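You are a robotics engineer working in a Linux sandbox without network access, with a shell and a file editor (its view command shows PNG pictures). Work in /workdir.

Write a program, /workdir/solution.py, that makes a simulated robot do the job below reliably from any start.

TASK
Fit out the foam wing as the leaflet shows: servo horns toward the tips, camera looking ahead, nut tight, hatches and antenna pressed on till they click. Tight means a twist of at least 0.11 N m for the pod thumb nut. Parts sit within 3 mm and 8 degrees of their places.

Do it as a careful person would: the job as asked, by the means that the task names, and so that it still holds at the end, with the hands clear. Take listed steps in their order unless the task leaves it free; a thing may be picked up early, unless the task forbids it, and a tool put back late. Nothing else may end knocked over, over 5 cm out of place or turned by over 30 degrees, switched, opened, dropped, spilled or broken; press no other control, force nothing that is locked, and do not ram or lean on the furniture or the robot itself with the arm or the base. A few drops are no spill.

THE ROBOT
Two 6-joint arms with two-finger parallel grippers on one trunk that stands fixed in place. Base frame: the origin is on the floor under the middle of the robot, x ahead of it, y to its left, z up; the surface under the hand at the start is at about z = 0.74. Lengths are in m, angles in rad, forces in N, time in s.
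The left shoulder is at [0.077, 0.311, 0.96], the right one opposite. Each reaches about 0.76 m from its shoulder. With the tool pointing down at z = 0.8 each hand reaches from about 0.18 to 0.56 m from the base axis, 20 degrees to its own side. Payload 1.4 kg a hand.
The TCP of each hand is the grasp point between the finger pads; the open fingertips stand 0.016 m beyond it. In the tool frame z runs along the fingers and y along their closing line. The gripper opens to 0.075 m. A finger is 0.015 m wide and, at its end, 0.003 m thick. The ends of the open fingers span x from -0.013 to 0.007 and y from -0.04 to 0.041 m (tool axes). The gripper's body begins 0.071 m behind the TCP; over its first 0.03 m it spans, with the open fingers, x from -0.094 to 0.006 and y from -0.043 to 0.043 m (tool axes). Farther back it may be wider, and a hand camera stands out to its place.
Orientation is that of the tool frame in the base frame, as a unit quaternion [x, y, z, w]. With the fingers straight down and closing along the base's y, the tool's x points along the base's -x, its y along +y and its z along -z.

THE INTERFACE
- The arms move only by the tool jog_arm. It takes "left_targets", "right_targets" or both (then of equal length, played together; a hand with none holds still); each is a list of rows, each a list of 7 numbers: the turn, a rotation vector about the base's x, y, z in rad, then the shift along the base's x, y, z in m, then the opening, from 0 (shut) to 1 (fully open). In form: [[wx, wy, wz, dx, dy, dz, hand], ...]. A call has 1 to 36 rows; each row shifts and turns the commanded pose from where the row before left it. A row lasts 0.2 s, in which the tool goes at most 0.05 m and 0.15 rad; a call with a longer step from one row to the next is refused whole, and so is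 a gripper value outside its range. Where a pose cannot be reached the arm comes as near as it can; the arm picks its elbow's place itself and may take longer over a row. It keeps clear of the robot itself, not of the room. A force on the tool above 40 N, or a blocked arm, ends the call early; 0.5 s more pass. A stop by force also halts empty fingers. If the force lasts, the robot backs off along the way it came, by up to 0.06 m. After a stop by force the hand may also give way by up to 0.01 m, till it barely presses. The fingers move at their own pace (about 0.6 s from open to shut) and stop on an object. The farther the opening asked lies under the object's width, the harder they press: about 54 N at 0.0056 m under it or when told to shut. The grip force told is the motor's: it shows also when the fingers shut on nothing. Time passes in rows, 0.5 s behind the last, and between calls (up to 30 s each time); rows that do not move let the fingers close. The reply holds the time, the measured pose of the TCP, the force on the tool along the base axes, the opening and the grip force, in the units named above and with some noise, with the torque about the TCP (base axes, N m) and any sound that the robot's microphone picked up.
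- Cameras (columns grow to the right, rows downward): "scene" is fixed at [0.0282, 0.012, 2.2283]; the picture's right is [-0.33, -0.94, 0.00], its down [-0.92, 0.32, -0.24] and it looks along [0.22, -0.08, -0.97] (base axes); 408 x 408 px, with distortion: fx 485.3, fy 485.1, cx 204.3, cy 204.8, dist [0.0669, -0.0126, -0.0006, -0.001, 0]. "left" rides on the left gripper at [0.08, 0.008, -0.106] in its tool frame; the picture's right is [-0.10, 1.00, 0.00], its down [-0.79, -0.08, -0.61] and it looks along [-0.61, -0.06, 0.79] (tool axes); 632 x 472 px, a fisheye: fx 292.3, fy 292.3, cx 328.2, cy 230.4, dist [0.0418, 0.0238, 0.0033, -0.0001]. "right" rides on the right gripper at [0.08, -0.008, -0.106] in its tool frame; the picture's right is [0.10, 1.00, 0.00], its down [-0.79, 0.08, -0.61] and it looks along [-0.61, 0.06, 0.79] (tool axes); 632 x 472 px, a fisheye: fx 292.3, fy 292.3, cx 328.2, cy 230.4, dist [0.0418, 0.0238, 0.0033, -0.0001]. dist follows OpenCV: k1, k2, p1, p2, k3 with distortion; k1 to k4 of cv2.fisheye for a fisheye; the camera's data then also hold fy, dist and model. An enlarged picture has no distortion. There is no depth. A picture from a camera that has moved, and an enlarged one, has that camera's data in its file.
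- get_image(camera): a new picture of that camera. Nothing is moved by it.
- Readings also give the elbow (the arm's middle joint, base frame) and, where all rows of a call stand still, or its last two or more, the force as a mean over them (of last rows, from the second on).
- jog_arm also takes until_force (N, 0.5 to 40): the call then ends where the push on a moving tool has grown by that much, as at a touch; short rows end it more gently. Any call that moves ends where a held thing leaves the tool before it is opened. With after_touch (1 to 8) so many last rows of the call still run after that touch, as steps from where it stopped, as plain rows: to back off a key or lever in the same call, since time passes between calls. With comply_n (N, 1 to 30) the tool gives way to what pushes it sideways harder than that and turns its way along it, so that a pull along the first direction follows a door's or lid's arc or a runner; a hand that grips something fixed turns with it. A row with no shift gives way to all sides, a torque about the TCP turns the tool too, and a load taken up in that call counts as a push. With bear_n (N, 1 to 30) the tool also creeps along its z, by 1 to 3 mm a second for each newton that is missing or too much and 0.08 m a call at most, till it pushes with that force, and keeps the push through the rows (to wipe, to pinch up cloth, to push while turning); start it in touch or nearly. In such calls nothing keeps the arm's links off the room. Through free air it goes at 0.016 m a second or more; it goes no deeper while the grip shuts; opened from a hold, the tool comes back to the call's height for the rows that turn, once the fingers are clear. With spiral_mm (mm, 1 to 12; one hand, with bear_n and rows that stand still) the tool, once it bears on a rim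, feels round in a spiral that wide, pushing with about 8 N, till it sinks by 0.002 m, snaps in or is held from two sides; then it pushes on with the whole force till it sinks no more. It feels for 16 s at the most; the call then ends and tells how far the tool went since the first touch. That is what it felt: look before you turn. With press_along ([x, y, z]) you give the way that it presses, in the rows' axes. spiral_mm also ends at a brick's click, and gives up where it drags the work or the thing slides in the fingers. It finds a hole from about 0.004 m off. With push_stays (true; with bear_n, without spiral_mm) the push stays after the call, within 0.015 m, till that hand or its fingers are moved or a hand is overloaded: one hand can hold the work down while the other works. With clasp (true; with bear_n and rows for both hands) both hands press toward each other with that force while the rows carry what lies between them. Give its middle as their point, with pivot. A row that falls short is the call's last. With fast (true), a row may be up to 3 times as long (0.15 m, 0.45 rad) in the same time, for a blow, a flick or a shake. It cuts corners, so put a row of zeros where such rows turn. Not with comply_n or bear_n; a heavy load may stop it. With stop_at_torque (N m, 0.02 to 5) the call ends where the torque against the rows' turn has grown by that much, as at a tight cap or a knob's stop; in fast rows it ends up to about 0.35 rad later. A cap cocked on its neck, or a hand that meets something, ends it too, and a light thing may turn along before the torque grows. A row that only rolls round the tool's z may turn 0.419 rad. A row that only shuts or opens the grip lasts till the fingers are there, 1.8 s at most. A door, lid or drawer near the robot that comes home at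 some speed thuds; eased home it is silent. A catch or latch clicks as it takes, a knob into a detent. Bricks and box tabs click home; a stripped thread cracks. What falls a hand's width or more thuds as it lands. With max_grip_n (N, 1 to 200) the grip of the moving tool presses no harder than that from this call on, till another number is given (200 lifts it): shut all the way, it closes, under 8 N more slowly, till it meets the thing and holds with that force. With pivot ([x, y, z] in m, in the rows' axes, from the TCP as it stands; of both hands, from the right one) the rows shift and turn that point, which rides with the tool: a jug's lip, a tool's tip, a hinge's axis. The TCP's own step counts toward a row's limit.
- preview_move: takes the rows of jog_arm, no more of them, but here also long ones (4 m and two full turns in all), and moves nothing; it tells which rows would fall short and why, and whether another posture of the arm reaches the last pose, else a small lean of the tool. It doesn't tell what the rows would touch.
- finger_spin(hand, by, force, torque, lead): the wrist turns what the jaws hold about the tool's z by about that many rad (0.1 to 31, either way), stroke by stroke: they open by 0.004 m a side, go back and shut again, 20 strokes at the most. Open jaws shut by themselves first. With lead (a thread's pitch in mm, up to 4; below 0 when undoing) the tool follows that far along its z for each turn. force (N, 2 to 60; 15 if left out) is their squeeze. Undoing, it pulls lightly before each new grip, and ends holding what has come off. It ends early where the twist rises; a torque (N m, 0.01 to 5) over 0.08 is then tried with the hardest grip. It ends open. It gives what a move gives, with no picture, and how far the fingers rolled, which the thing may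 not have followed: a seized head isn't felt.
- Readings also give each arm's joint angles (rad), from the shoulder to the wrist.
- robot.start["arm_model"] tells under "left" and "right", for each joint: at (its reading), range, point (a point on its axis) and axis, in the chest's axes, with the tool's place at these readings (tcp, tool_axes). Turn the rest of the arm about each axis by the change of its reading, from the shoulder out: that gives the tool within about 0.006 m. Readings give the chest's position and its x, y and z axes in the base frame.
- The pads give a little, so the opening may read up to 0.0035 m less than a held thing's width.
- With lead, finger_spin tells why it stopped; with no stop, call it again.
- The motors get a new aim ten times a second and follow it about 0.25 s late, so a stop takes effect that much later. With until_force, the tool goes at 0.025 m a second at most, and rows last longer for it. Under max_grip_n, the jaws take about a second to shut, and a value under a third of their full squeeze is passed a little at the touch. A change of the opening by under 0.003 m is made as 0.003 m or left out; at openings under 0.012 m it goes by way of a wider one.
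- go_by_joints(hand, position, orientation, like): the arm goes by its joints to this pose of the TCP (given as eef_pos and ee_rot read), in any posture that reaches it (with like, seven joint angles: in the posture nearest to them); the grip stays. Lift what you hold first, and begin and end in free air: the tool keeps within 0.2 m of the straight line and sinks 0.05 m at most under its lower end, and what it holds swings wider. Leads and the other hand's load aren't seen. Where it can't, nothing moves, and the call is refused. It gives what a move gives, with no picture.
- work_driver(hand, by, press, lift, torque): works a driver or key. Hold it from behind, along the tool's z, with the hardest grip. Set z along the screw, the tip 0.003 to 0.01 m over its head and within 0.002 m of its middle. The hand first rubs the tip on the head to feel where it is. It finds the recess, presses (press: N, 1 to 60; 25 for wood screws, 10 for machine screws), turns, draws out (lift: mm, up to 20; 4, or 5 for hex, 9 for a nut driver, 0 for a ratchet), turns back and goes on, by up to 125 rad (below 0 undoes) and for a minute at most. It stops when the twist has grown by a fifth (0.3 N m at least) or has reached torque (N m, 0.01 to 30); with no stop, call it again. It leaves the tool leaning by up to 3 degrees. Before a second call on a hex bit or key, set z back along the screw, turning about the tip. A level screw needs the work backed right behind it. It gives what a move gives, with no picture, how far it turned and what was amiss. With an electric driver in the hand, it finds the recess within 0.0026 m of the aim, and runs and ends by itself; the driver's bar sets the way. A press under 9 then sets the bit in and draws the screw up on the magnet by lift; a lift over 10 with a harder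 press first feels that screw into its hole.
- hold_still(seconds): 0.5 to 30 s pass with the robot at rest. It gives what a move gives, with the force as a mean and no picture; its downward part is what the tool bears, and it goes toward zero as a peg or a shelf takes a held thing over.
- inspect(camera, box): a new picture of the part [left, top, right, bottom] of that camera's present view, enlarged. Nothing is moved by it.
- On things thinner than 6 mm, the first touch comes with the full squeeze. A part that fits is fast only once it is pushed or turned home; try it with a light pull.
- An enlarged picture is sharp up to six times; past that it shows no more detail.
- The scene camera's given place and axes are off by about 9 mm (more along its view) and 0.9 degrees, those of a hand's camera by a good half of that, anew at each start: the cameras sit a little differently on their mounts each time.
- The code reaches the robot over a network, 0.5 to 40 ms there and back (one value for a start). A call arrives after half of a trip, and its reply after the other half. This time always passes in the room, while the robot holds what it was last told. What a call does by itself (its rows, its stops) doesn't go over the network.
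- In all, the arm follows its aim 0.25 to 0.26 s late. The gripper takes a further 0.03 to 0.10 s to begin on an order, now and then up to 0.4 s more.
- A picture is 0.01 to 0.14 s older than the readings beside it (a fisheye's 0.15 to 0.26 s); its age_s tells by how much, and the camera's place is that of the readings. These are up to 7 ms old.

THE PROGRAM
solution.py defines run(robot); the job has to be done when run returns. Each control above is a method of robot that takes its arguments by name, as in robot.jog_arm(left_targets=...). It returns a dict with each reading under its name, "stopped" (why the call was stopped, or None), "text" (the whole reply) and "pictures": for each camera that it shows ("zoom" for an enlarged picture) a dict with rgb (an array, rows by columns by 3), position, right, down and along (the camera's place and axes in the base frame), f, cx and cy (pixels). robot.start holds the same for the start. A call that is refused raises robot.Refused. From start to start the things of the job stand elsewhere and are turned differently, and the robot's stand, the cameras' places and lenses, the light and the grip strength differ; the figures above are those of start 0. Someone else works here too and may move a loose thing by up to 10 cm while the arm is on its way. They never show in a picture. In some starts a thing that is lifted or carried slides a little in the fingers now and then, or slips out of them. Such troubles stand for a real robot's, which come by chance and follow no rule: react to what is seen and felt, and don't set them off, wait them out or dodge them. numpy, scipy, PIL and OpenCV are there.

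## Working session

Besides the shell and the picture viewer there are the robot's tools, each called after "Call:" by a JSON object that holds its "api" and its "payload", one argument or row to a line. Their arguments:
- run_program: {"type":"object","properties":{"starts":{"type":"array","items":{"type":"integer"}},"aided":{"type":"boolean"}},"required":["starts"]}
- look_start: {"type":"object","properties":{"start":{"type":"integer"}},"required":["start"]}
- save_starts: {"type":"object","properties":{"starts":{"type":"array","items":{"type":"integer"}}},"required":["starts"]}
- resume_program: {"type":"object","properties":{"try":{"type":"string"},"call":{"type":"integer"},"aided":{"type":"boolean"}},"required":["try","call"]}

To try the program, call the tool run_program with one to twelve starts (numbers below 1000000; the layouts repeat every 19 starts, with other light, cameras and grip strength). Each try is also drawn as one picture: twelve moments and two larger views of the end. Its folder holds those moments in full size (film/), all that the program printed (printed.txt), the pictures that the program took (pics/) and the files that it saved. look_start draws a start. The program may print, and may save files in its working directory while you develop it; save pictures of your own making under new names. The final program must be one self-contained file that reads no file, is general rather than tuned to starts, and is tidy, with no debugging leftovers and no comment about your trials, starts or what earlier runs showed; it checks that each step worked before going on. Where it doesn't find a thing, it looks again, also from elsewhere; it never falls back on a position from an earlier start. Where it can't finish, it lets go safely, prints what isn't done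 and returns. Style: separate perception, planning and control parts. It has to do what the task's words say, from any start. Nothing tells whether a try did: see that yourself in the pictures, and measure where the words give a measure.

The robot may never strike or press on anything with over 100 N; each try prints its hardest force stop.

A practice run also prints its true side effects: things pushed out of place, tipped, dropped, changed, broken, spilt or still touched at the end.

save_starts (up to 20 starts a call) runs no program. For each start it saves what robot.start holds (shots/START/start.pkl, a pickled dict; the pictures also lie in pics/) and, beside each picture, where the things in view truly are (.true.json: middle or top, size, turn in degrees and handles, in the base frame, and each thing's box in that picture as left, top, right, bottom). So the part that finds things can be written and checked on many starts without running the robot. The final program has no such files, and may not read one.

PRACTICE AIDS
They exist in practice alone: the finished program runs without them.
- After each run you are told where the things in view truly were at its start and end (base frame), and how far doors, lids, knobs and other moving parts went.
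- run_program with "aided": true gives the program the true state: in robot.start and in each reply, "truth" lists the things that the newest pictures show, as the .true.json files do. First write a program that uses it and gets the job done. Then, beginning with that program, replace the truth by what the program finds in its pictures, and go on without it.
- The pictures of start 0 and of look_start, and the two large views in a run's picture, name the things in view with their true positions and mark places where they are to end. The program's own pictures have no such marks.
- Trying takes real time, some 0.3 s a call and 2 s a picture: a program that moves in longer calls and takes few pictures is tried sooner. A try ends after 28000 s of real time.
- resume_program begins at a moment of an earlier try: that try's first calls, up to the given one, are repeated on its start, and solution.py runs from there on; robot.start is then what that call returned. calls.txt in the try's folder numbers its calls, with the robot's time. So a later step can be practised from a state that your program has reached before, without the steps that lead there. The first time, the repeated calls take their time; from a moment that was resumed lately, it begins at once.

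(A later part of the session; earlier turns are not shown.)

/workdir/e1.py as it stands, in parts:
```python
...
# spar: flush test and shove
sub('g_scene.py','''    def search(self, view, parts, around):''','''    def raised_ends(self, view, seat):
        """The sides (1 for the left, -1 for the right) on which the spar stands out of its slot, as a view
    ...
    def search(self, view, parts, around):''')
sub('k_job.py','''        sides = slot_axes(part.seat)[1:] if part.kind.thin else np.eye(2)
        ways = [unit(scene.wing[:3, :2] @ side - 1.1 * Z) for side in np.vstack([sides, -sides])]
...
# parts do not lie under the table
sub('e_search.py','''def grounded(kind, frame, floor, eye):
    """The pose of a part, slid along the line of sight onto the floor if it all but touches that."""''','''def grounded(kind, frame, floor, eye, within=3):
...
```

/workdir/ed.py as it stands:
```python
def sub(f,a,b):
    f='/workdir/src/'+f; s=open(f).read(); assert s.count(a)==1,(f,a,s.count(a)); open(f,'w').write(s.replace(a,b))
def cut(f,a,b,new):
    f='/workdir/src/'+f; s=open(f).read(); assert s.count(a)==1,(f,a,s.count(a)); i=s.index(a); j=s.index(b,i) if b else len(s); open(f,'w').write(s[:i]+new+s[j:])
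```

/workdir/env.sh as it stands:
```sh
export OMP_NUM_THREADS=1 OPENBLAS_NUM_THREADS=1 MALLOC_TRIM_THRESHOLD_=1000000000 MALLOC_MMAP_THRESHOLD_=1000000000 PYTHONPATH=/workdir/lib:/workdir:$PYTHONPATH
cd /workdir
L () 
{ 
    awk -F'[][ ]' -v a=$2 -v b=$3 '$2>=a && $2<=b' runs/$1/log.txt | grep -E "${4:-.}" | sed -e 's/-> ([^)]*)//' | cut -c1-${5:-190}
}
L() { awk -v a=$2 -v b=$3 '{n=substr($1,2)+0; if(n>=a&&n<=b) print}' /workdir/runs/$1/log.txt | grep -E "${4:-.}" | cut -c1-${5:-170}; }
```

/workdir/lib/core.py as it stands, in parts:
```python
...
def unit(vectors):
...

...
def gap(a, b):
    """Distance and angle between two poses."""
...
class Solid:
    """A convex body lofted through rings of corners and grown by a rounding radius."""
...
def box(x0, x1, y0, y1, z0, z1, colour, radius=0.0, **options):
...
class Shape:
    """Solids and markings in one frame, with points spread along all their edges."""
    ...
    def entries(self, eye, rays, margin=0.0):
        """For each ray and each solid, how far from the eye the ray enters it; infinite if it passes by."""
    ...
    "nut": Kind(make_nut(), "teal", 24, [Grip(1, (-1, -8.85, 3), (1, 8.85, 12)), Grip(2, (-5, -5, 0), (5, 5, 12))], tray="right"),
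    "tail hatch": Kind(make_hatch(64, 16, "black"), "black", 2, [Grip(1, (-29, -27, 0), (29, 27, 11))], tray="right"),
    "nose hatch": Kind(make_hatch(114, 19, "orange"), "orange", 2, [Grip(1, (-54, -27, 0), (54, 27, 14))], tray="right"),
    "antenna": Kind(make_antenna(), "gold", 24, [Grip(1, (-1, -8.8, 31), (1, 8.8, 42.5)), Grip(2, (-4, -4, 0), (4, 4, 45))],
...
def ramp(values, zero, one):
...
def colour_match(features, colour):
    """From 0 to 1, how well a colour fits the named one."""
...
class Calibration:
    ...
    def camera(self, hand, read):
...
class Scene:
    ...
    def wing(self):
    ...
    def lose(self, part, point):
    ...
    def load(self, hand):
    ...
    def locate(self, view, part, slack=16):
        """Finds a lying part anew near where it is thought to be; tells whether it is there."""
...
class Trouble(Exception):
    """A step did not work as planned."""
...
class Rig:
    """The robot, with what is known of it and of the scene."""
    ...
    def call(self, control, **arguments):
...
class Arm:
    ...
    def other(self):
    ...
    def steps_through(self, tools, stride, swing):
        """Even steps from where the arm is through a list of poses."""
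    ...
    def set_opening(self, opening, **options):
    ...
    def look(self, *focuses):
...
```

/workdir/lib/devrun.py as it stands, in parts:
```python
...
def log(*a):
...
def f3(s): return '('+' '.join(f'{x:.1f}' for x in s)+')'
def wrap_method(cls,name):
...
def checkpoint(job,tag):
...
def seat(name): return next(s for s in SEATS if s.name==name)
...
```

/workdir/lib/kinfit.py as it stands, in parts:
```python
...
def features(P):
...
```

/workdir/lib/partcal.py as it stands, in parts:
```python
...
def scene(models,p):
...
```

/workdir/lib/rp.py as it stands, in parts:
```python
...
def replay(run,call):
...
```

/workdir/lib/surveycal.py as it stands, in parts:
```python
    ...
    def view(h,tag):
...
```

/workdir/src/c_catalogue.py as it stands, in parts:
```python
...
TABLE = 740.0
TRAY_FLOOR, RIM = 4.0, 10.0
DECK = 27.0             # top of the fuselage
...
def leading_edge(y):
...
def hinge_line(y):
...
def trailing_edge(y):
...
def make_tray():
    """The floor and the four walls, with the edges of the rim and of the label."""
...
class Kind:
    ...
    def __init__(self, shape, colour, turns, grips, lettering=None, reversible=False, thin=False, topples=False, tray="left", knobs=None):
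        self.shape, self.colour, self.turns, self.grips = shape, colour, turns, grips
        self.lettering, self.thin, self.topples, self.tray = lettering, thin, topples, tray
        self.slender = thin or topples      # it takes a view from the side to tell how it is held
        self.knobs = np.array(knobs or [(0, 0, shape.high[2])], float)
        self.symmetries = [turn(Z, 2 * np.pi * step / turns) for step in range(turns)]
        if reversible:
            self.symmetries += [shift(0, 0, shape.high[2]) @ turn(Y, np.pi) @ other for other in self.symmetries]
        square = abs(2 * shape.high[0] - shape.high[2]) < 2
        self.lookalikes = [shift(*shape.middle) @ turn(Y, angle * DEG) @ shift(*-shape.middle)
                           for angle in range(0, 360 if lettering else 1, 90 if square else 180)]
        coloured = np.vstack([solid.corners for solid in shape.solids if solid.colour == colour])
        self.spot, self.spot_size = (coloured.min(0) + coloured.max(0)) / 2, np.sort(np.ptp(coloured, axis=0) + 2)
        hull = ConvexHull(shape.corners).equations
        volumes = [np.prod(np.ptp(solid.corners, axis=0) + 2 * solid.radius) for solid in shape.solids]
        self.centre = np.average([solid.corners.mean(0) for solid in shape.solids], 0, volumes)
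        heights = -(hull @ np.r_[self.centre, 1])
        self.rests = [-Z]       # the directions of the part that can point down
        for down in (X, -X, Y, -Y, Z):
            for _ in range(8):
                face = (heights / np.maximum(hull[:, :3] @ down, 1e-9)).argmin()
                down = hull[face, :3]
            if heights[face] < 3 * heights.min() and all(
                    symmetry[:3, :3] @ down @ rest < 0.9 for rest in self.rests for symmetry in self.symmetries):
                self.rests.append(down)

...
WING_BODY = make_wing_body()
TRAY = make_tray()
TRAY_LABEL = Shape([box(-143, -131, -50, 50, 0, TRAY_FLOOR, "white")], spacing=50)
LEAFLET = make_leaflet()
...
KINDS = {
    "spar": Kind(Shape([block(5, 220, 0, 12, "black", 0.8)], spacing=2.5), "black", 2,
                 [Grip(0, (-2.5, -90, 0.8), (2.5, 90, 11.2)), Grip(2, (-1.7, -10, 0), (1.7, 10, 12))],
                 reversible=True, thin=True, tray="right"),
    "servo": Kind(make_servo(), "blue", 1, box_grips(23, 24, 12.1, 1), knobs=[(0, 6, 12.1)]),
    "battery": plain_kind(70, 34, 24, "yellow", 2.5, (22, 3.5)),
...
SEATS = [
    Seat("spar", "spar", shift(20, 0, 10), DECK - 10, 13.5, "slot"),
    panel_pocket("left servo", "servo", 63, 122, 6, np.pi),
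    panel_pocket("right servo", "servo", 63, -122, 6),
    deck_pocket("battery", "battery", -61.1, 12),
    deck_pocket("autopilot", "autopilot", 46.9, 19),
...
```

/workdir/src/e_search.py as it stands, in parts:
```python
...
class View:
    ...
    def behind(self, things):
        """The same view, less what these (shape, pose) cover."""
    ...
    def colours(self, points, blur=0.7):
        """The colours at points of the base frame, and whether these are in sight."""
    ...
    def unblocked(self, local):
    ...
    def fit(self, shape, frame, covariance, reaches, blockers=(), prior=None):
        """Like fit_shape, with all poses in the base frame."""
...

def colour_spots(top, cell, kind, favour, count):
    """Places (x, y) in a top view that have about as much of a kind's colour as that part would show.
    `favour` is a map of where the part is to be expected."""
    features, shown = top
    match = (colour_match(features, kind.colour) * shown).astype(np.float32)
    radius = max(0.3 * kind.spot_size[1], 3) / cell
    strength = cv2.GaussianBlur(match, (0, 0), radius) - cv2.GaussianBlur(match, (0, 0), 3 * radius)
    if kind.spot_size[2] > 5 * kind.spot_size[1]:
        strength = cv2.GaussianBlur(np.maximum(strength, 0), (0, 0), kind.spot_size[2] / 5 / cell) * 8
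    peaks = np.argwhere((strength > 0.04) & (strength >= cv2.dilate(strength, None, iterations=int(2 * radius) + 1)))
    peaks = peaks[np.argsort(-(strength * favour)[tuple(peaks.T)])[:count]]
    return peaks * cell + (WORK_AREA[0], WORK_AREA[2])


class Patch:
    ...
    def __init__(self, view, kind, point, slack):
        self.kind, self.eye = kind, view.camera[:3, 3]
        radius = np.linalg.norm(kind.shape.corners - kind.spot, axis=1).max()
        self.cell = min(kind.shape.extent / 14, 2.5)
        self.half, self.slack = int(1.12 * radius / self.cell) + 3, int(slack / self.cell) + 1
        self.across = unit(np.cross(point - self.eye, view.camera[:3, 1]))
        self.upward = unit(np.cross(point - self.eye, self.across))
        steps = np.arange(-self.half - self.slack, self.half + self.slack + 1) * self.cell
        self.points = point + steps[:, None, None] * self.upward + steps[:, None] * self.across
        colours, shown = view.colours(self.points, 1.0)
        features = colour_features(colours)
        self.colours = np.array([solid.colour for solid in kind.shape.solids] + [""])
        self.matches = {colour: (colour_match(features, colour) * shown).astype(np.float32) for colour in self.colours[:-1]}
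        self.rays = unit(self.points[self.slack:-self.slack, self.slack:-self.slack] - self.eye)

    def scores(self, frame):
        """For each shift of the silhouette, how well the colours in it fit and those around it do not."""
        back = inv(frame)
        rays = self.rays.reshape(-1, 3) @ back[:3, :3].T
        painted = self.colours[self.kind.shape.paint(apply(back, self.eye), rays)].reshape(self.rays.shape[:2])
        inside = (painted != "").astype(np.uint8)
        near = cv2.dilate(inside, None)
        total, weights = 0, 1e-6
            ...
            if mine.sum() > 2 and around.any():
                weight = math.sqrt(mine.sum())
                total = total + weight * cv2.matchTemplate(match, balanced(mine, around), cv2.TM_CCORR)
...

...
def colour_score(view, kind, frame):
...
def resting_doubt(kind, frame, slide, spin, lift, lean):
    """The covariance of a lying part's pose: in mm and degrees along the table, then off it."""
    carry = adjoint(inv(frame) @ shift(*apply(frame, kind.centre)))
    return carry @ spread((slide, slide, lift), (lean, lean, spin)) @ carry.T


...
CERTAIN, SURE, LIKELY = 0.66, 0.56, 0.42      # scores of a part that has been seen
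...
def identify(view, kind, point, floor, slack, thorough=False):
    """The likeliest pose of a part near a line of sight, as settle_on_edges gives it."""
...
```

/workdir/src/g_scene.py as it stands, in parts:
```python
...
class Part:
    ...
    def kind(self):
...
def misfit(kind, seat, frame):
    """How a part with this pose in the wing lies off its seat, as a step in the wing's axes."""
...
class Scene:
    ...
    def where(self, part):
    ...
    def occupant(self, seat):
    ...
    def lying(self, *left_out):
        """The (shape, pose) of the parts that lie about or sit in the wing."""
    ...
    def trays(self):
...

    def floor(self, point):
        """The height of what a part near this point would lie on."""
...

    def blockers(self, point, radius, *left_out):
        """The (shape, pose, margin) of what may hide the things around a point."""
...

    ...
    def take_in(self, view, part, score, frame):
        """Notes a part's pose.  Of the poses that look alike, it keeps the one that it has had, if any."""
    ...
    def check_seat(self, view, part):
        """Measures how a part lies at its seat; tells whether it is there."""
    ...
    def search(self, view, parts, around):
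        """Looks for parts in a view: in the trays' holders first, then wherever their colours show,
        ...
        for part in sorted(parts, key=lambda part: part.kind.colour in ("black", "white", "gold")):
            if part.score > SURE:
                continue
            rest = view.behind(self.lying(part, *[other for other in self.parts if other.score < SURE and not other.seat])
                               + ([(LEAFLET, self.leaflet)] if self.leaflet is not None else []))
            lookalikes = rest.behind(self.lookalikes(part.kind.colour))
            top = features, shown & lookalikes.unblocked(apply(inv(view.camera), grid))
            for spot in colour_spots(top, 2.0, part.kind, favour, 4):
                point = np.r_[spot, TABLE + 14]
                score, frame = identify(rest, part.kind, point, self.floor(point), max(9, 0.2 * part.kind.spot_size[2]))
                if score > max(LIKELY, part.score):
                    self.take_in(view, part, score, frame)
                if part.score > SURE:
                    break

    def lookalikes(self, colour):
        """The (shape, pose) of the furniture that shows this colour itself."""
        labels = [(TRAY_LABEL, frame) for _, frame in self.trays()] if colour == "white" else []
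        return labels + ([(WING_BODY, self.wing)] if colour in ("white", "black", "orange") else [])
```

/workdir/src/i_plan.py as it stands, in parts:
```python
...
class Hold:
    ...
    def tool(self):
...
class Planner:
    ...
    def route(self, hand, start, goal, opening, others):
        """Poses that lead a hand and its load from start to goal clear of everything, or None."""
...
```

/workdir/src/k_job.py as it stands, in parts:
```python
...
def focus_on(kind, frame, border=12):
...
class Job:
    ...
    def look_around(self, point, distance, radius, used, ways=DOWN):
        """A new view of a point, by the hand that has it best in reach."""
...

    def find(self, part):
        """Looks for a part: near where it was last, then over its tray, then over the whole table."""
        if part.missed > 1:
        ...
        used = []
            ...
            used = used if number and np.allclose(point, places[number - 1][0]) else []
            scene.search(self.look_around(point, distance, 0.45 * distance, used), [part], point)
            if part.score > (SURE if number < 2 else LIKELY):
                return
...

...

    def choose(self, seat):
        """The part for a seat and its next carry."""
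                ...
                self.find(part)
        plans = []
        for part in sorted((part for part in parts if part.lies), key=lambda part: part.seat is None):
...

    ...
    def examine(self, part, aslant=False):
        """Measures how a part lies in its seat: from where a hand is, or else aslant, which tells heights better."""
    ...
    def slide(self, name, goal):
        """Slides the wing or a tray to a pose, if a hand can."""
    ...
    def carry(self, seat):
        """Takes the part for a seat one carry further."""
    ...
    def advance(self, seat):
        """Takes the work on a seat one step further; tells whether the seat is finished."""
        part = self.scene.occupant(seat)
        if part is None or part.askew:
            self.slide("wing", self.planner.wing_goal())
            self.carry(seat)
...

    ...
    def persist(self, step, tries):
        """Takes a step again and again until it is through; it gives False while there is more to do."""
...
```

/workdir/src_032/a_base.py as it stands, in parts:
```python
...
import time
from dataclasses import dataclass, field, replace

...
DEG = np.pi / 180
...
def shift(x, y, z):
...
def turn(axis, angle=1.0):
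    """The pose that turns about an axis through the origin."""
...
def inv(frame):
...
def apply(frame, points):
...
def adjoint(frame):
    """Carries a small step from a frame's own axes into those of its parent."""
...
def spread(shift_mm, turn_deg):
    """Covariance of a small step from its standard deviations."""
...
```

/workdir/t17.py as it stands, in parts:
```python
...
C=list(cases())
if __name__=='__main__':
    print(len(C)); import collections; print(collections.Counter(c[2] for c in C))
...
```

```bash
cd /workdir; source env.sh; for r in 027 028 030 031 032; do grep -H -E "slipped out|left the tool" runs/${r}_start*/log.txt | cut -c1-150 | sed 's/runs.//;s/.log.txt//'; done | grep -E "NOTE" | head -40; ls -d runs/03[0-2]* | wc -l; for d in runs/031_*; do echo -n "$(basename $d): $(tail -1 $d/log.txt | cut -c1-14) "; cat $d/printed.txt | head -2 | cut -c1-200; done
```

```text
028_start7:[83 172s] NOTE the battery slipped out of the fingers
030_start13:[72 122s] NOTE the nut slipped out of the fingers
031_start7:[113 196s] NOTE the battery slipped out of the fingers
031_start7:[274 408s] NOTE the satellite slipped out of the fingers
031_start7:[546 812s] NOTE the antenna slipped out of the fingers
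032_start0:[195 328s] NOTE the antenna slipped out of the fingers
032_start4:[321 513s] NOTE the antenna slipped out of the fingers
23
031_start11: [958 1538s] L  NOT DONE ['antenna']
031_start13: [971 1470s] L  NOT DONE ['video transmitter']
031_start6: [793 1451s] L  NOT DONE ['antenna', 'left fin']
031_start7: [723 1085s] L  NOT DONE []
```

```bash
cd /workdir; source env.sh; sed -n 1,125p src/c_catalogue.py | cut -c1-170; grep -n "def entries" -A14 src/b_shapes.py
```

```text
# ======================================================================================
# Catalogue: the wing, the trays, the fingers and the parts
# ======================================================================================
# The wing's frame has x toward the tail, y to the robot's left and z up from the table.
# A part's frame lies under its middle, with the axes that it has when it is fitted.

TABLE = 740.0
TRAY_FLOOR, RIM = 4.0, 10.0
DECK = 27.0             # top of the fuselage
FUSELAGE_WIDTH = 63.6
STUD_X = 108.0
TIP = 16.0              # the fingertips lie this far beyond the TCP
FULL_OPENING = 75.0


def wing_top(x, y):
    """Height of the wing panel's upper surface."""
    span = np.abs(y)
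    leading, trailing = -101.42 + 0.5775 * span, 95.9 + 0.1912 * span
    s = np.clip((x - leading) / (trailing - leading), 1e-4, 1.05)
    section = 0.2969 * s ** 0.5 - 0.126 * s - 0.3516 * s ** 2 + 0.2843 * s ** 3 - 0.1015 * s ** 4
    return 2.8 + 10 * (25.16 - 0.0629 * span) * section


def draped(corners, pieces, closed=False):
    """A line between the corners, laid on the wing panel."""
    corners = np.array(corners + corners[:1] if closed else corners, float)
    steps = np.arange((len(corners) - 1) * pieces + (not closed)) / pieces
    x, y = (np.interp(steps, np.arange(len(corners)), column) for column in corners.T)
    return np.c_[x, y, wing_top(x, y)]


def leading_edge(y):
    return -102.17 + 0.5882 * y


def hinge_line(y):
    return 57.43 + 0.2664 * y


def trailing_edge(y):
    return 94.94 + 0.1913 * y


def make_wing():
    def panel_pocket(x, y, a, b):
        return Marking(draped([(x - a, y - b), (x + a, y - b), (x + a, y + b), (x - a, y + b)], 3, True), "hollow")

    markings = [Marking(rectangle(x - a, x + a, -b, b, DECK), "hollow") for x, a, b in
                ((-123.2, 9.5, 10.5), (-61.1, 35.4, 17.4), (-7, 7.5, 14.5), (46.9, 13.4, 18.4), (75.1, 8, 18.5))]
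    markings += [Marking([(23, -27, DECK), (23, 27, DECK)], "hollow", False),
                 Marking([(17, 27, DECK), (17, -27, DECK)], "hollow", False),
                 panel_pocket(-11, -72, 14.5, 14.5), panel_pocket(-11, 72, 12.5, 12.5)]
    half = [panel_pocket(63, 122, 12, 12.5),
            Marking(draped([(23, 36), (23, 110.5), (17, 110.5), (17, 36)], 4), "hollow", False),
            Marking(draped([(leading_edge(160) + 12, 160), (hinge_line(160) - 2, 160)], 8), "orange", False),
            Marking(draped([(hinge_line(186) - 2, 186), (leading_edge(186) + 12, 186)], 8), "orange", False),
            Marking(draped([(hinge_line(194), 194), (hinge_line(52), 52), (trailing_edge(52) - 2, 52)], 6),
                    "orange", False),
            Marking([(trailing_edge(y), y, 3.4) for y in (54, 219)], "orange", False),
            Marking(draped([(trailing_edge(220) - 1, 220), (hinge_line(220) + 1, 220)], 2), "orange", False),
            Marking(rectangle(48.6, 110, 199.3, 204.7, 21.8), "hollow", slack=0.3)]
    markings += half + [Marking(mirrored(m.points), m.colour, m.closed, slack=m.slack) for m in half]
    side = [(-137, 11.6, 0), (-102.9, 27.8, 0), (100.1, 27.8, 0), (141, 17, 0)]
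    solids = [Solid([np.vstack([side, mirrored(side)]) + z * Z for z in (4, DECK - 4)], "foam", 4, creases=False)]
    for sign in (1, -1):
        solids.append(Solid([[(leading_edge(y) + 8.27 + a, sign * y, 3.8 + b) for a, b in ((0, 0), (6, 1), (6, -0.5))]
                             for y in (36, 218)], "foam", 7.07, creases=False))
    solids += [box(44.2, 114.2, y - 6.1, y + 6.1, 0, 21.8, "black", 1.2, creases=False) for y in (202, -202)]
    solids += [lathe([(2, DECK), (2, DECK + 3.4), (1, DECK + 4.9)], "black", x, y, 10, creases=False)
               for x in (-98.5, 4.5, 32.5, 85.5) for y in (-21.4, 21.4)]

    def unreliable(place, way, solid):
        return (((solid == 0) & (np.abs(place[:, 0]) < 98))
                | ((solid == 1) | (solid == 2)) & ((np.abs(place[:, 2] - 3.8) > 1e-6) | (np.abs(way[:, 1]) < 0.5))
                | ((solid == 3) | (solid == 4)) & (place[:, 2] < 19)
                | (solid > 4) & (place[:, 2] < DECK + 0.01))

    return Shape(solids, markings, 2.5).without(unreliable)


def make_wing_body():
    """The wing as a plain obstacle, without its pockets."""
    solids = list(WING.solids[:1] + WING.solids[3:]) + [
        lathe([(2.3, DECK), (2.3, 37)], "foam", STUD_X, sides=6), lathe([(2, DECK), (2, 33.3)], "foam", 125, sides=6)]
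    for sign in (1, -1):
        rings = []
        for y in (0, 220):
            x = leading_edge(y) + np.array([0.005, 0.04, 0.12, 0.21, 0.3, 0.42, 0.6, 0.8, 1]) * (197 - 0.397 * y)
            rings.append([(x[0], sign * y, 0), *np.c_[x, np.full(9, sign * y), wing_top(x, y)], (x[-1], sign * y, 0)])
        solids.append(Solid(rings, "foam"))
    return Shape(solids, spacing=50)


# Per section of a finger: z, its back edge's x, and the y of its inner and outer faces from the pad.
FINGER_SECTIONS = [(16, -3.6, 0, 1.5), (14.5, -6.3, 0, 2.7), (5, -14.9, 0, 4.4), (-5, -22.8, 0, 6.1),
                   (-14, -31.5, 0.75, 8), (-30, -48.4, 2.3, 15), (-45, -69.9, 4.9, 21.1), (-57, -87.9, 5.7, 25.3),
                   (-66, -90, 5.7, 25.3)]


@functools.lru_cache(maxsize=64)
def fingers(opening):
    """Both fingers in the tool's frame, with the rail that they run on."""
    solids = []
    for sign in (1, -1):
        rings = [rectangle(back, 4 if z == TIP else 5.6, sign * (opening / 2 + inner), sign * (opening / 2 + outer), z)
                 for z, back, inner, outer in FINGER_SECTIONS]
        solids += [Solid(pair, "black", creases=False) for pair in zip(rings, rings[1:])]
    solids.append(box(-94, 7, -60, 60, -101, -64, "black", outline=False))
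    return Shape(solids, spacing=2.0).without(
        lambda place, way, _: (np.abs(way[:, 2]) < 1e-3) & (place[:, 2] < TIP) | (place[:, 2] < -45))


def decal(x0, x1, y0, y1, z, colour):
    return box(x0, x1, y0, y1, z - 0.5, z + 0.05, colour, outline=False)


def make_servo():
    horn = Solid([rectangle(-3.4, 3.4, -7.3, -4.8, 13), rectangle(-1.9, 1.9, -7.3, -4.8, 25)], "white", outline=False)
    return Shape([block(23, 24, 0, 12.1, "blue", 1.1), decal(-7, 7, 0, 9.1, 12.1, "yellow"),
                  lathe([(4, 12), (4, 13.3)], "white", 0, -6, 10, outline=False), horn],
                 [Marking(rectangle(-7.1, 7.1, 0, 9.15, 12.1), "yellow")])


def make_transmitter():
137:    def entries(self, eye, rays, margin=0.0):
138-        """For each ray and each solid, how far from the eye the ray enters it; infinite if it passes by."""
139-        slope = rays @ self.normals.T
140-        reach = (self.offsets + margin - self.normals @ eye) / np.where(np.abs(slope) < 1e-9, 1e-9, slope)
141-        enters = np.maximum.reduceat(np.where(slope <= -1e-9, reach, 0), self.first_plane, axis=1)
142-        leaves = np.minimum.reduceat(np.where(slope > -1e-9, reach, np.inf), self.first_plane, axis=1)
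143-        return np.where(enters < leaves, enters, np.inf)
144-
145-    def hides(self, eye, points, margin=0.0, short=0.4):
146-        """For each point and each solid, whether the solid lies between the eye and the point."""
147-        distance = np.linalg.norm(points - eye, axis=1, keepdims=True)
148-        return self.entries(eye, (points - eye) / distance, margin) < distance - short
149-
150-    def paint(self, eye, rays):
151-        """The number of the solid that each ray meets first, or -1."""
```

```bash
cd /workdir; source env.sh; cat > e2.py <<'E'
from ed import *
sub('c_catalogue.py','''# Per section of a finger:''','''def make_wing_marks():
    """For two colours that parts have, the places where the wing shows them too."""
    orange, black = [], [box(14, 26, -114, 114, 10, DECK, "black")]
    for sign in (1, -1):
        elevon = [(hinge_line(y) - 3, sign * y) for y in (49, 223)] + [(trailing_edge(y) + 3, sign * y) for y in (223, 49)]
        orange += [Solid([np.c_[elevon, [z] * 4] for z in (0, 13)], "orange"),
                   box(leading_edge(157), trailing_edge(189), sign * 173 - 16, sign * 173 + 16, 0, 19, "orange")]
        black.append(box(42, 116, sign * 202 - 8, sign * 202 + 8, 0, 23, "black"))
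    return {"orange": Shape(orange, spacing=50), "black": Shape(black, spacing=50)}


# Per section of a finger:''')
sub('c_catalogue.py','''TRAY = make_tray()''','''WING_MARKS = make_wing_marks()
TRAY = make_tray()''')
sub('c_catalogue.py','''        hull = ConvexHull(shape.corners).equations''','''        self.rodlike = self.spot_size[2] > 5 * self.spot_size[1]
        hull = ConvexHull(shape.corners).equations''')
sub('e_search.py','''    if kind.spot_size[2] > 5 * kind.spot_size[1]:''','''    if kind.rodlike:''')
sub('e_search.py','''    match = (colour_match(features, kind.colour) * shown).astype(np.float32)
    radius''','''    match = colour_map(features, shown, kind.colour, cell)
    radius''')
sub('e_search.py','''def colour_spots(top''','''def colour_map(features, shown, colour, cell):
    """Where a colour shows in a picture with cells of this size.  Amid foam, white has to be brighter than that."""
    match = (colour_match(features, colour) * shown).astype(np.float32)
    if colour == "white":
        area, share, light = (cv2.GaussianBlur(np.float32(layer), (0, 0), 20 / cell) + 1e-6
                              for layer in (shown, match, match * features[0]))
        match *= 1 - ramp(share / area, 0.3, 0.5) * ramp(features[0] - light / share, 0.13, 0.04)
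    return match


def colour_spots(top''')
sub('e_search.py','''{colour: (colour_match(features, colour) * shown).astype(np.float32) for colour in self.colours[:-1]}''','''{colour: colour_map(features, shown, colour, self.cell) for colour in set(self.colours[:-1])}''')
sub('e_search.py','''    carry = adjoint(inv(frame) @ shift(*apply(frame, kind.centre)))
    return carry @ spread((slide, slide, lift), (lean, lean, spin)) @ carry.T''','''    carry = adjoint(inv(frame) @ shift(*apply(frame, kind.centre)) @ turn(Z, math.atan2(frame[1, 1], frame[0, 1])))
    return carry @ spread((slide, slide, lift), (min(lean, 1) if kind.rodlike else lean, lean, spin)) @ carry.T''')
cut('g_scene.py','''    def floor(self, point):''','''    def blockers(''','''    def floor(self, point, *left_out):
        """The height of what a part near this point would lie on."""
        for _, frame in self.trays():
            if np.all(np.abs(apply(inv(frame), point)[:2]) < TRAY.high[:2]):
                return TABLE + TRAY_FLOOR
        things = [(WING_BODY, self.wing)] + [(part.kind.shape, self.where(part)) for part in self.parts
                                             if part.seat and part not in left_out and not part.kind.slender]
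        depths = [shape.entries(apply(inv(frame), (*point[:2], TABLE + 100)), -frame[2:3, :3]).min() for shape, frame in things]
        return TABLE + 100 - min(*depths, 100)

    def ground(self, point, eye):
        """The height of what a part would lie on that is seen toward this point."""
        floor = self.floor(point)
        return self.floor(eye + (point - eye) * (floor + 8 - eye[2]) / (point[2] - eye[2]))

''')
sub('g_scene.py','def floor(self, point, *left_out):','def floor(self, point):')
sub('g_scene.py',''' + [(part.kind.shape, self.where(part)) for part in self.parts
                                             if part.seat and part not in left_out and not part.kind.slender]''',''' + [(part.kind.shape, self.where(part)) for part in self.parts
                                             if part.seat and not part.kind.slender]''')
cut('g_scene.py','''            if part.score > SURE:
                continue
            rest = view.behind(self.lying(part, *[other for other in self.parts if other.score''',None,'''            if part.score > SURE:
                continue
            rest, spotted = self.views_for(view, part)
            top = features, shown & spotted.unblocked(apply(inv(view.camera), grid))
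            for spot in colour_spots(top, 2.0, part.kind, favour, 4 if part.lost_at is None else 7):
                point = np.r_[spot, TABLE + 14]
                score, frame = identify(rest, part.kind, point, self.ground(point, view.camera[:3, 3]), max(9, 0.2 * part.kind.spot_size[2]))
                if score > max(LIKELY, part.score) and not (part.name == "spar" and self.is_near(frame, SEATS[0])):
                    self.take_in(view, part, score, frame)
                if part.score > SURE:
                    break

    def views_for(self, view, part):
        """The view less what may be mistaken for a part, and the same less all else that has its colour.
        A part that has been lost may have fallen on the wing or on another part."""
        colour, strayed = part.kind.colour, part.lost_at is not None
        others = [(other.kind.shape, self.where(other)) for other in self.parts if other.lies and other is not part
                  and (other.seat or other.score >= SURE) and (other.kind.colour == colour or not strayed)]
        rest = view.behind(others + ([(LEAFLET, self.leaflet)] if self.leaflet is not None else []))
        marks = [(TRAY_LABEL, frame) for _, frame in self.trays()] if colour == "white" else []
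        if not strayed or colour in WING_MARKS:
            marks.append((WING_MARKS[colour] if strayed else WING_BODY, self.wing))
        return rest, rest.behind(marks)

    def is_near(self, frame, seat):
        """Whether a part in this pose lies in a seat or at its mouth."""
        off = misfit(KINDS[seat.kind], seat, inv(self.wing) @ frame)
        return np.linalg.norm(off[:2]) < 7 and np.linalg.norm(off[3:]) < 25 * DEG

    def fell_into(self, view, part, seat):
        """Tells whether a part that has left the fingers has ended in a seat, and notes it if so."""
        home = self.wing @ seat.frame
        if part.name == "spar" or not (self.is_near(self.where(part), seat) if part.lies else math.dist(part.lost_at[:2], home[:2, 3]) < 40):
            return False
        trial = replace(part, bearer="wing", frame=seat.frame, seat=seat)
        if self.check_seat(view, trial) and trial.score > 0.6 and colour_score(view, part.kind, self.where(trial)) > 0.3:
            part.bearer, part.frame, part.seat, part.score = "wing", trial.frame, seat, trial.score
        return part.seat is seat
''')
sub('k_job.py','''    def find(self, part):
        """Looks for a part: near where it was last, then over its tray, then over the whole table."""''','''    def find(self, part, seat):
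        """Looks for the part for a seat: near where it was last, then over its tray, then over the whole table."""''')
sub('k_job.py','''            scene.search(self.look_around(point, distance, 0.45 * distance, used), [part], point)
            if part.score > (SURE if number < 2 else LIKELY):''','''            view = self.look_around(point, distance, 0.45 * distance, used)
            scene.search(view, [part], point)
            if part.lost_at is not None and scene.fell_into(view, part, seat) or part.score > (SURE if number < 2 else LIKELY):''')
cut('k_job.py','''    def choose(self, seat):''','''        plans = []''','''    def candidates(self, seat):
        return [part for part in self.scene.parts if part.name == seat.kind and part.seat not in self.done]

    def choose(self, seat):
        """The part for a seat and its next carry."""
        parts = self.candidates(seat)
''')
sub('k_job.py','''        part = self.scene.occupant(seat)
        if part is None or part.askew:
            self.slide(''','''        if not any(part.lies for part in self.candidates(seat)):
            self.find(self.candidates(seat)[0], seat)
        part = self.scene.occupant(seat)
        if part is None or part.askew:
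            self.slide(''')
E
python3 e2.py; grep -n "import" src/a_base.py; sed -i 's/from dataclasses import dataclass, field/from dataclasses import dataclass, field, replace/' src/a_base.py; python3 build.py; grep -n "floor(" src/*.py | cut -c1-190
```

```text
6:import contextlib
7:import functools
8:import itertools
9:import math
10:import time
11:from dataclasses import dataclass, field, replace
13:import cv2
14:import numpy as np
15:from scipy.spatial import ConvexHull
16:from scipy.spatial.transform import Rotation, Slerp
src/g_scene.py:126:        on_wing = self.floor(middle) > TABLE + TRAY_FLOOR or not self.trays()
src/g_scene.py:156:    def floor(self, point):
src/g_scene.py:168:        floor = self.floor(point)
src/g_scene.py:169:        return self.floor(eye + (point - eye) * (floor + 8 - eye[2]) / (point[2] - eye[2]))
src/g_scene.py:241:        if fit.support < part.score - 0.06 and not part.kind.thin and lowest[2] > self.floor(lowest) + 3:
src/g_scene.py:272:        score, frame = settle_on_edges(rest, kind, grounded(kind, before, self.floor(point), view.camera[:3, 3]))
src/g_scene.py:274:            other = identify(rest, kind, point, self.floor(point), slack, thorough=True)
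src/g_scene.py:303:        frame = grounded(kind, frame, min(self.floor(frame[:3, 3]), TABLE + TRAY_FLOOR) - 1.5, view.camera[:3, 3], 0)
```

```bash
cd /workdir; source env.sh; python3 - <<'E'
from ed import *
sub('k_job.py','''        if not any(part.lies for part in self.candidates(seat)):
            self.find(self.candidates(seat)[0], seat)
''','''        for part in self.candidates(seat):
            if not part.lies and not (part.missed and any(other.lies for other in self.candidates(seat))):
                self.find(part, seat)
''')
E
python3 build.py
cat > t25.py <<'E'
from rp import *
import copy,glob,re
def test(run,c,names=None):
    sc0,v=replay(run,c); out=[]
    if not sc0.wing_seen or sc0.load(v.hand): return
    for i,p0 in enumerate(sc0.parts):
        if not p0.lies or names and p0.name not in names: continue
        sc=copy.copy(sc0); sc.parts=[replace(p) for p in sc0.parts]; p=sc.parts[i]; was=sc.where(p); st=p.seat
        vis=v.behind(sc.lying(*[q for q in sc.parts if q.name not in('nose hatch','tail hatch') or q is p])).colours(apply(was,p.kind.shape.corners)[None])[1].mean()
        sc.lose(p,sc.wing[:3,3]); t=time.time(); sc.search(v,[p],p.lost_at); t=time.time()-t
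        d=np.linalg.norm(apply(sc.where(p),p.kind.centre)-apply(was,p.kind.centre)) if p.lies else -1
        s=p.score; f=st and sc.fell_into(v,p,st)
        if st and vis>0.5 or p.lies and d>12 or t>8: out.append(f"{p.name[:6]}{'' if st else '(tray)'} v{vis:.1f} {s:.2f} d{d:.0f} {t:.0f}s{' IN' if f else ''}{' FALSE' if d>12 else ''}")
    print(run,c,'h%.0f'%(v.camera[2,3]-740),'; '.join(out),flush=True)
if __name__=='__main__':
  for a in sys.argv[1:]:
    run,cs=a.split(':')
    for c in cs.split(','): test(run,int(c))
E
grep -E "SEAT" runs/031_start13/log.txt | awk '{print $1,$4,$5,$6}' | tr '\n' ';' | cut -c1-900; echo; grep -E "search" runs/031_start7/log.txt runs/031_start6/log.txt | cut -c1-100 | tail -22
```

```text
[39 spar True out;[66 left servo True;[114 right servo True;[156 battery True out;[182 autopilot True out;[228 radio receiver True;[370 motor driver True;[398 video transmitter True;[402 video transmitter True;[413 video transmitter True;[416 video transmitter True;[427 video transmitter True;[430 video transmitter True;[433 video transmitter True;[475 video transmitter True;[478 video transmitter True;[489 video transmitter True;[492 video transmitter True;[503 video transmitter True;[506 video transmitter True;[509 video transmitter True;[521 video transmitter True;[533 video transmitter True;[544 video transmitter True;[602 satellite receiver True;[642 motor pod True;[669 thumb nut True;[678 thumb nut True;[717 thumb nut True;[731 thumb nut True;[755 thumb nut True;[768 thumb nut True;[782 thumb nut True;[809 tail hatch True;[833 nose hatch True;[893 antenna True out;[920 camera True 

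runs/031_start6/log.txt:[612 1020s] search 4s anten:0.00
runs/031_start6/log.txt:[615 1026s] search 6s anten:0.00
runs/031_start6/log.txt:[618 1036s] search 6s anten:0.00
runs/031_start6/log.txt:[621 1047s] search 3s anten:0.00
runs/031_start6/log.txt:[625 1056s] search 7s anten:0.00
runs/031_start6/log.txt:[629 1072s] search 6s anten:0.00
runs/031_start6/log.txt:[633 1084s] search 6s anten:0.00
runs/031_start6/log.txt:[637 1096s] search 5s anten:0.00
runs/031_start6/log.txt:[641 1108s] search 6s anten:0.00
runs/031_start6/log.txt:[645 1122s] search 6s anten:0.00
runs/031_start6/log.txt:[649 1135s] search 6s anten:0.00
runs/031_start6/log.txt:[653 1146s] search 5s anten:0.00
runs/031_start6/log.txt:[715 1262s] search 3s fin:0.56*
runs/031_start6/log.txt:[774 1357s] search 2s fin:0.61*
runs/031_start6/log.txt:[777 1370s] search 2s fin:0.65*
runs/031_start6/log.txt:[780 1380s] search 2s fin:0.65*
runs/031_start6/log.txt:[782 1380s] search 2s fin:0.66*
runs/031_start6/log.txt:[784 1380s] search 2s fin:0.62*
runs/031_start6/log.txt:[786 1380s] search 2s fin:0.66*
runs/031_start6/log.txt:[788 1380s] search 3s fin:0.65*
runs/031_start6/log.txt:[790 1380s] search 2s fin:0.66*
runs/031_start6/log.txt:[792 1380s] search 2s fin:0.65*
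```

```bash
cd /workdir; source env.sh; L 031_start6 545 580 'NOTE|search|plan' 110; L 032_start0 195 215 'NOTE|search|plan' 110; cat > t26.py <<'E'
from rp import *
for a in sys.argv[2:]:
    run,cs=a.split(':')
    for c in cs.split(','):
        sc,v=replay(run,int(c)); p=part(sc,sys.argv[1]); at=p.lost_at if p.lost_at is not None else sc.wing[:3,3]; sc.lose(p,at); t=time.time(); sc.search(v,[p],at)
        print(run,c,'%.1fs %.2f'%(time.time()-t,p.score),p.lies and (apply(inv(sc.wing)@sc.where(p),p.kind.centre).round(1),sc.where(p)[2,:3]),sc.fell_into(v,p,next(s for s in SEATS if s.kind==p.name)))
E
python3 t26.py antenna 032_0:198 031_6:612,615,618,625,629,641; timeout 500 python3 t25.py 031_13:413,475,602,669,809,920
```

```text
[557 868s] NOTE the antenna sticks in the wing
[565 884s] NOTE the antenna is not in its place
[568 890s] search 5s anten:0.00
[571 898s] search 4s anten:0.00
[574 907s] search 6s anten:0.00
[577 916s] search 2s anten:0.00
[195 328s] NOTE the antenna slipped out of the fingers
[198 330s] search 14s anten:0.00
[201 339s] search 9s anten:0.00
[204 347s] search 13s anten:0.00
[207 357s] search 3s anten:0.00
[211 366s] search 9s anten:0.00
[215 378s] search 15s anten:0.00
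032_0 198 10.2s 0.00 False True
031_6 612 12.1s 0.44 (array([ 21.5, -68.4,  31.8]), array([-0.98, -0.2 ,  0.07])) False
031_6 615 10.0s 0.00 False False
031_6 618 9.5s 0.00 False False
031_6 625 10.6s 0.00 False False
031_6 629 11.2s 0.43 (array([ 21.8, -68.7,  31. ]), array([-0.98, -0.19,  0.07])) False
031_6 641 11.6s 0.00 False False
031_13 413 h198 spar v0.6 0.00 d-1 10s; servo v1.0 0.00 d-1 4s; autopi v0.8 0.53 d3 6s IN; receiv v0.5 0.00 d-1 8s IN; transm v1.0 0.72 d3 1s IN; antenn(tray) v0.0 0.00 d-1 12s
031_13 475 h186 servo v1.0 0.60 d2 1s IN; batter v0.6 0.00 d-1 4s; receiv v1.0 0.44 d9 9s IN; transm v1.0 0.55 d3 2s IN; antenn(tray) v0.0 0.00 d-1 11s
031_13 602 h181 spar v1.0 0.59 d12 1s; servo v1.0 0.45 d8 4s IN; batter v0.8 0.00 d-1 4s; receiv v1.0 0.43 d9 9s IN; motor  v1.0 0.54 d7 4s; satell v1.0 0.50 d8 3s IN; antenn(tray) v0.0 0.00 d-1 10s
031_13 669 h172 spar v0.5 0.53 d290 8s FALSE; servo v1.0 0.00 d-1 5s; autopi v1.0 0.72 d5 1s IN; motor  v1.0 0.64 d3 1s IN; pod v0.8 0.00 d-1 5s; nut v1.0 0.46 d3 1s IN; antenn(tray) v0.7 0.00 d-1 10s
031_13 809 h194 spar v1.0 0.45 d287 10s FALSE; servo v1.0 0.00 d-1 5s; servo v1.0 0.00 d-1 6s; receiv v1.0 0.75 d3 1s; satell v1.0 0.47 d9 4s IN; pod v1.0 0.00 d-1 6s; nut v1.0 0.46 d1 1s IN; tail h v1.0 0.60 d1 1s IN
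031_13 920 h186 receiv v0.0 0.45 d209 5s FALSE; nose h v0.5 0.00 d-1 2s; antenn v0.0 0.00 d-1 8s; camera v1.0 0.58 d0 3s IN
```

```bash
cd /workdir; source env.sh; python3 t26.py antenna 031_6:568,571,574; python3 show2.py 470 031_6:568z,571z 031_13:669f,809f; grep -n "def make_antenna" -A10 src/c_catalogue.py
```

```text
031_6 568 9.4s 0.43 (array([ 21.7, -68.4,  31.5]), array([-0.98, -0.2 ,  0.07])) False
031_6 571 7.0s 0.00 False False
031_6 574 7.8s 0.00 False False
181:def make_antenna():
182-    return Shape([lathe([(6, 0), (6, 9.8)], "gold", sides=16), lathe([(5.7, 9.8), (5.7, 18), (4.3, 19.8)], "black", sides=16),
183-                  lathe([(2.5, 19.8), (2.5, 26.6)], "black", sides=12, creases=False),
184-                  lathe([(3, 26.6), (8.8, 30.7), (8.8, 42.5), (7, 45)], "white", sides=16)])
185-
186-
187-def make_tray():
188-    """The floor and the four walls, with the edges of the rim and of the label."""
189-    def rim(inset):
190-        corner = [(150 - inset, 84.2), (147.4 - 0.7 * inset, 90.4 - 0.7 * inset), (141.2, 93 - inset)]
191-        side = [(x, y, RIM) for x, y in corner] + [(-x, y, RIM) for x, y in corner[::-1]]
```

View /workdir/v/a.png

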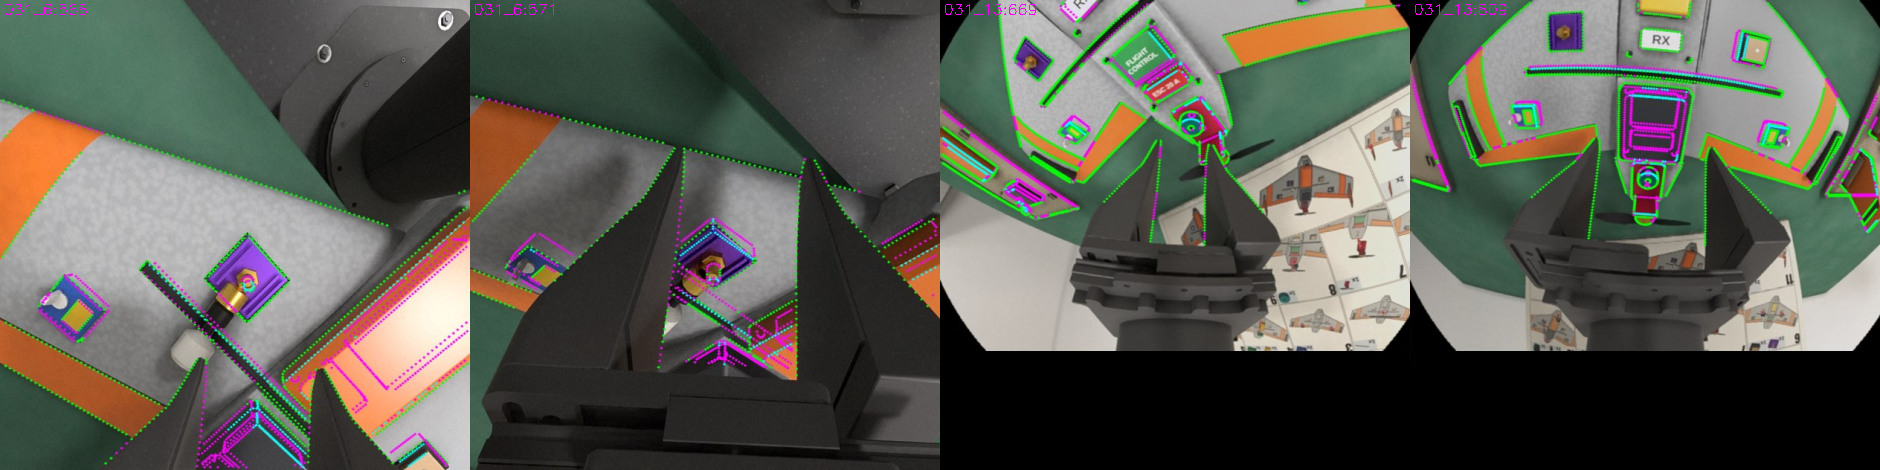

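```bash
cd /workdir; source env.sh; python3 - <<'E'
from ed import *
sub('e_search.py','''        self.rays = unit(self.points[''','''        self.amid_foam = np.mean(colour_match(features, "foam") * shown) > 0.3 * shown.mean()
        self.rays = unit(self.points[''')
sub('e_search.py','''weight = math.sqrt(mine.sum())''','''weight = math.sqrt(mine.sum()) * (0.1 if colour == "white" and self.amid_foam else 1)''')
sub('k_job.py','''            if part.lost_at is not None and scene.fell_into(view, part, seat) or part.score > (SURE if number < 2 else LIKELY):
                return
        if not part.lies:
            part.missed += 1
            raise Trouble(f"the {part.name} is not to be found")
''','''            if part.lost_at is not None and scene.fell_into(view, part, seat) or part.lies and self.confirm(part, used):
                return
        part.missed += 1
        raise Trouble(f"the {part.name} is not to be found")

    def confirm(self, part, used):
        """Tells whether a part that has been spotted is really there, if need be by a closer look."""
        point, radius = focus_on(part.kind, self.scene.where(part))
        if part.score < SURE and not self.scene.locate(self.look_around(point, 180, radius, list(used)), part):
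            self.scene.lose(part, part.lost_at)
        return part.lies
''')
E
python3 build.py; python3 t26.py antenna 031_6:568,571,574,612,615,618,625
cat >> lib/devrun.py <<'E'
@wrap_method(Arm,'travel')
def _(orig,arm,goal):
    part=arm.rig.scene.load(arm.hand); drops=ST.get('drop',[])
    if part and part.name in drops and gap(arm.tool,goal)[0]>120 and (route:=arm.route(goal)) is not None:
        drops.remove(part.name); steps=arm.steps_through(route,arm.ROW_SHIFT,arm.ROW_TURN); rng=ST['rng']
        k=int(rng.integers(min(2,len(steps)-1),max(min(9,len(steps)),1)))
        rows=[[*map(float,s[3:]),*(float(v)/1000 for v in s[:3]),0 if i<k else min((arm.width+14)/75,1)] for i,s in enumerate(steps[:k+2])]
        arm.rig.call('jog_arm',**{arm.hand+'_targets':rows}); log('INJECT',part.name,k,len(steps),'wing',f3(apply(inv(arm.rig.scene.wing),arm.tool[:3,3])))
        arm.set_opening(0)
    return orig(arm,goal)
E
cat > dev_drop.sh <<'E'
#!/bin/bash
# dev_drop.sh 'python expr: list of seat indices' cap ; every listed kind is dropped once
cat > /workdir/solution.py <<EOT
import sys,os; sys.path[:0]=['/workdir/lib','/workdir']; os.environ['OMP_NUM_THREADS']=os.environ['OPENBLAS_NUM_THREADS']='1'
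from devrun import *
START=int(os.getcwd().split('start')[-1])
@guarded
def run(robot):
    ST['cap']=${2:-3600}; job=Job(Rig(robot)); ST['job']=job; job.persist(job.survey,3); job.persist(job.arrange,1)
    todo=[SEATS[i] for i in $1]; ST['drop']=[s.kind for s in todo]; ST['rng']=np.random.default_rng(START)
    Job.tighten=lambda job,part,seat: job.examine(part) or True
    bad=[s.name for s in todo if not job.fit(s)]
    checkpoint(job,'end'); job.persist(job.withdraw,3)
    print('NOT DONE',bad)
EOT
E
chmod +x dev_drop.sh; ./dev_drop.sh '[[0,1,5,8,15],[3,6,9,10,12],[4,7,11,13,14,16]][START%3]' 3000; cat src/i_plan.py | sed -n 1,20p >/dev/null
```

```text
031_6 568 7.1s 0.47 (array([ 21.7, -68.4,  31.5]), array([-0.98, -0.2 ,  0.07])) False
031_6 571 7.0s 0.00 False False
031_6 574 8.2s 0.00 False False
031_6 612 7.6s 0.49 (array([ 21.5, -68.5,  31.4]), array([-0.98, -0.18,  0.  ])) False
031_6 615 7.3s 0.00 False False
031_6 618 7.5s 0.00 False False
031_6 625 8.5s 0.00 False False
```

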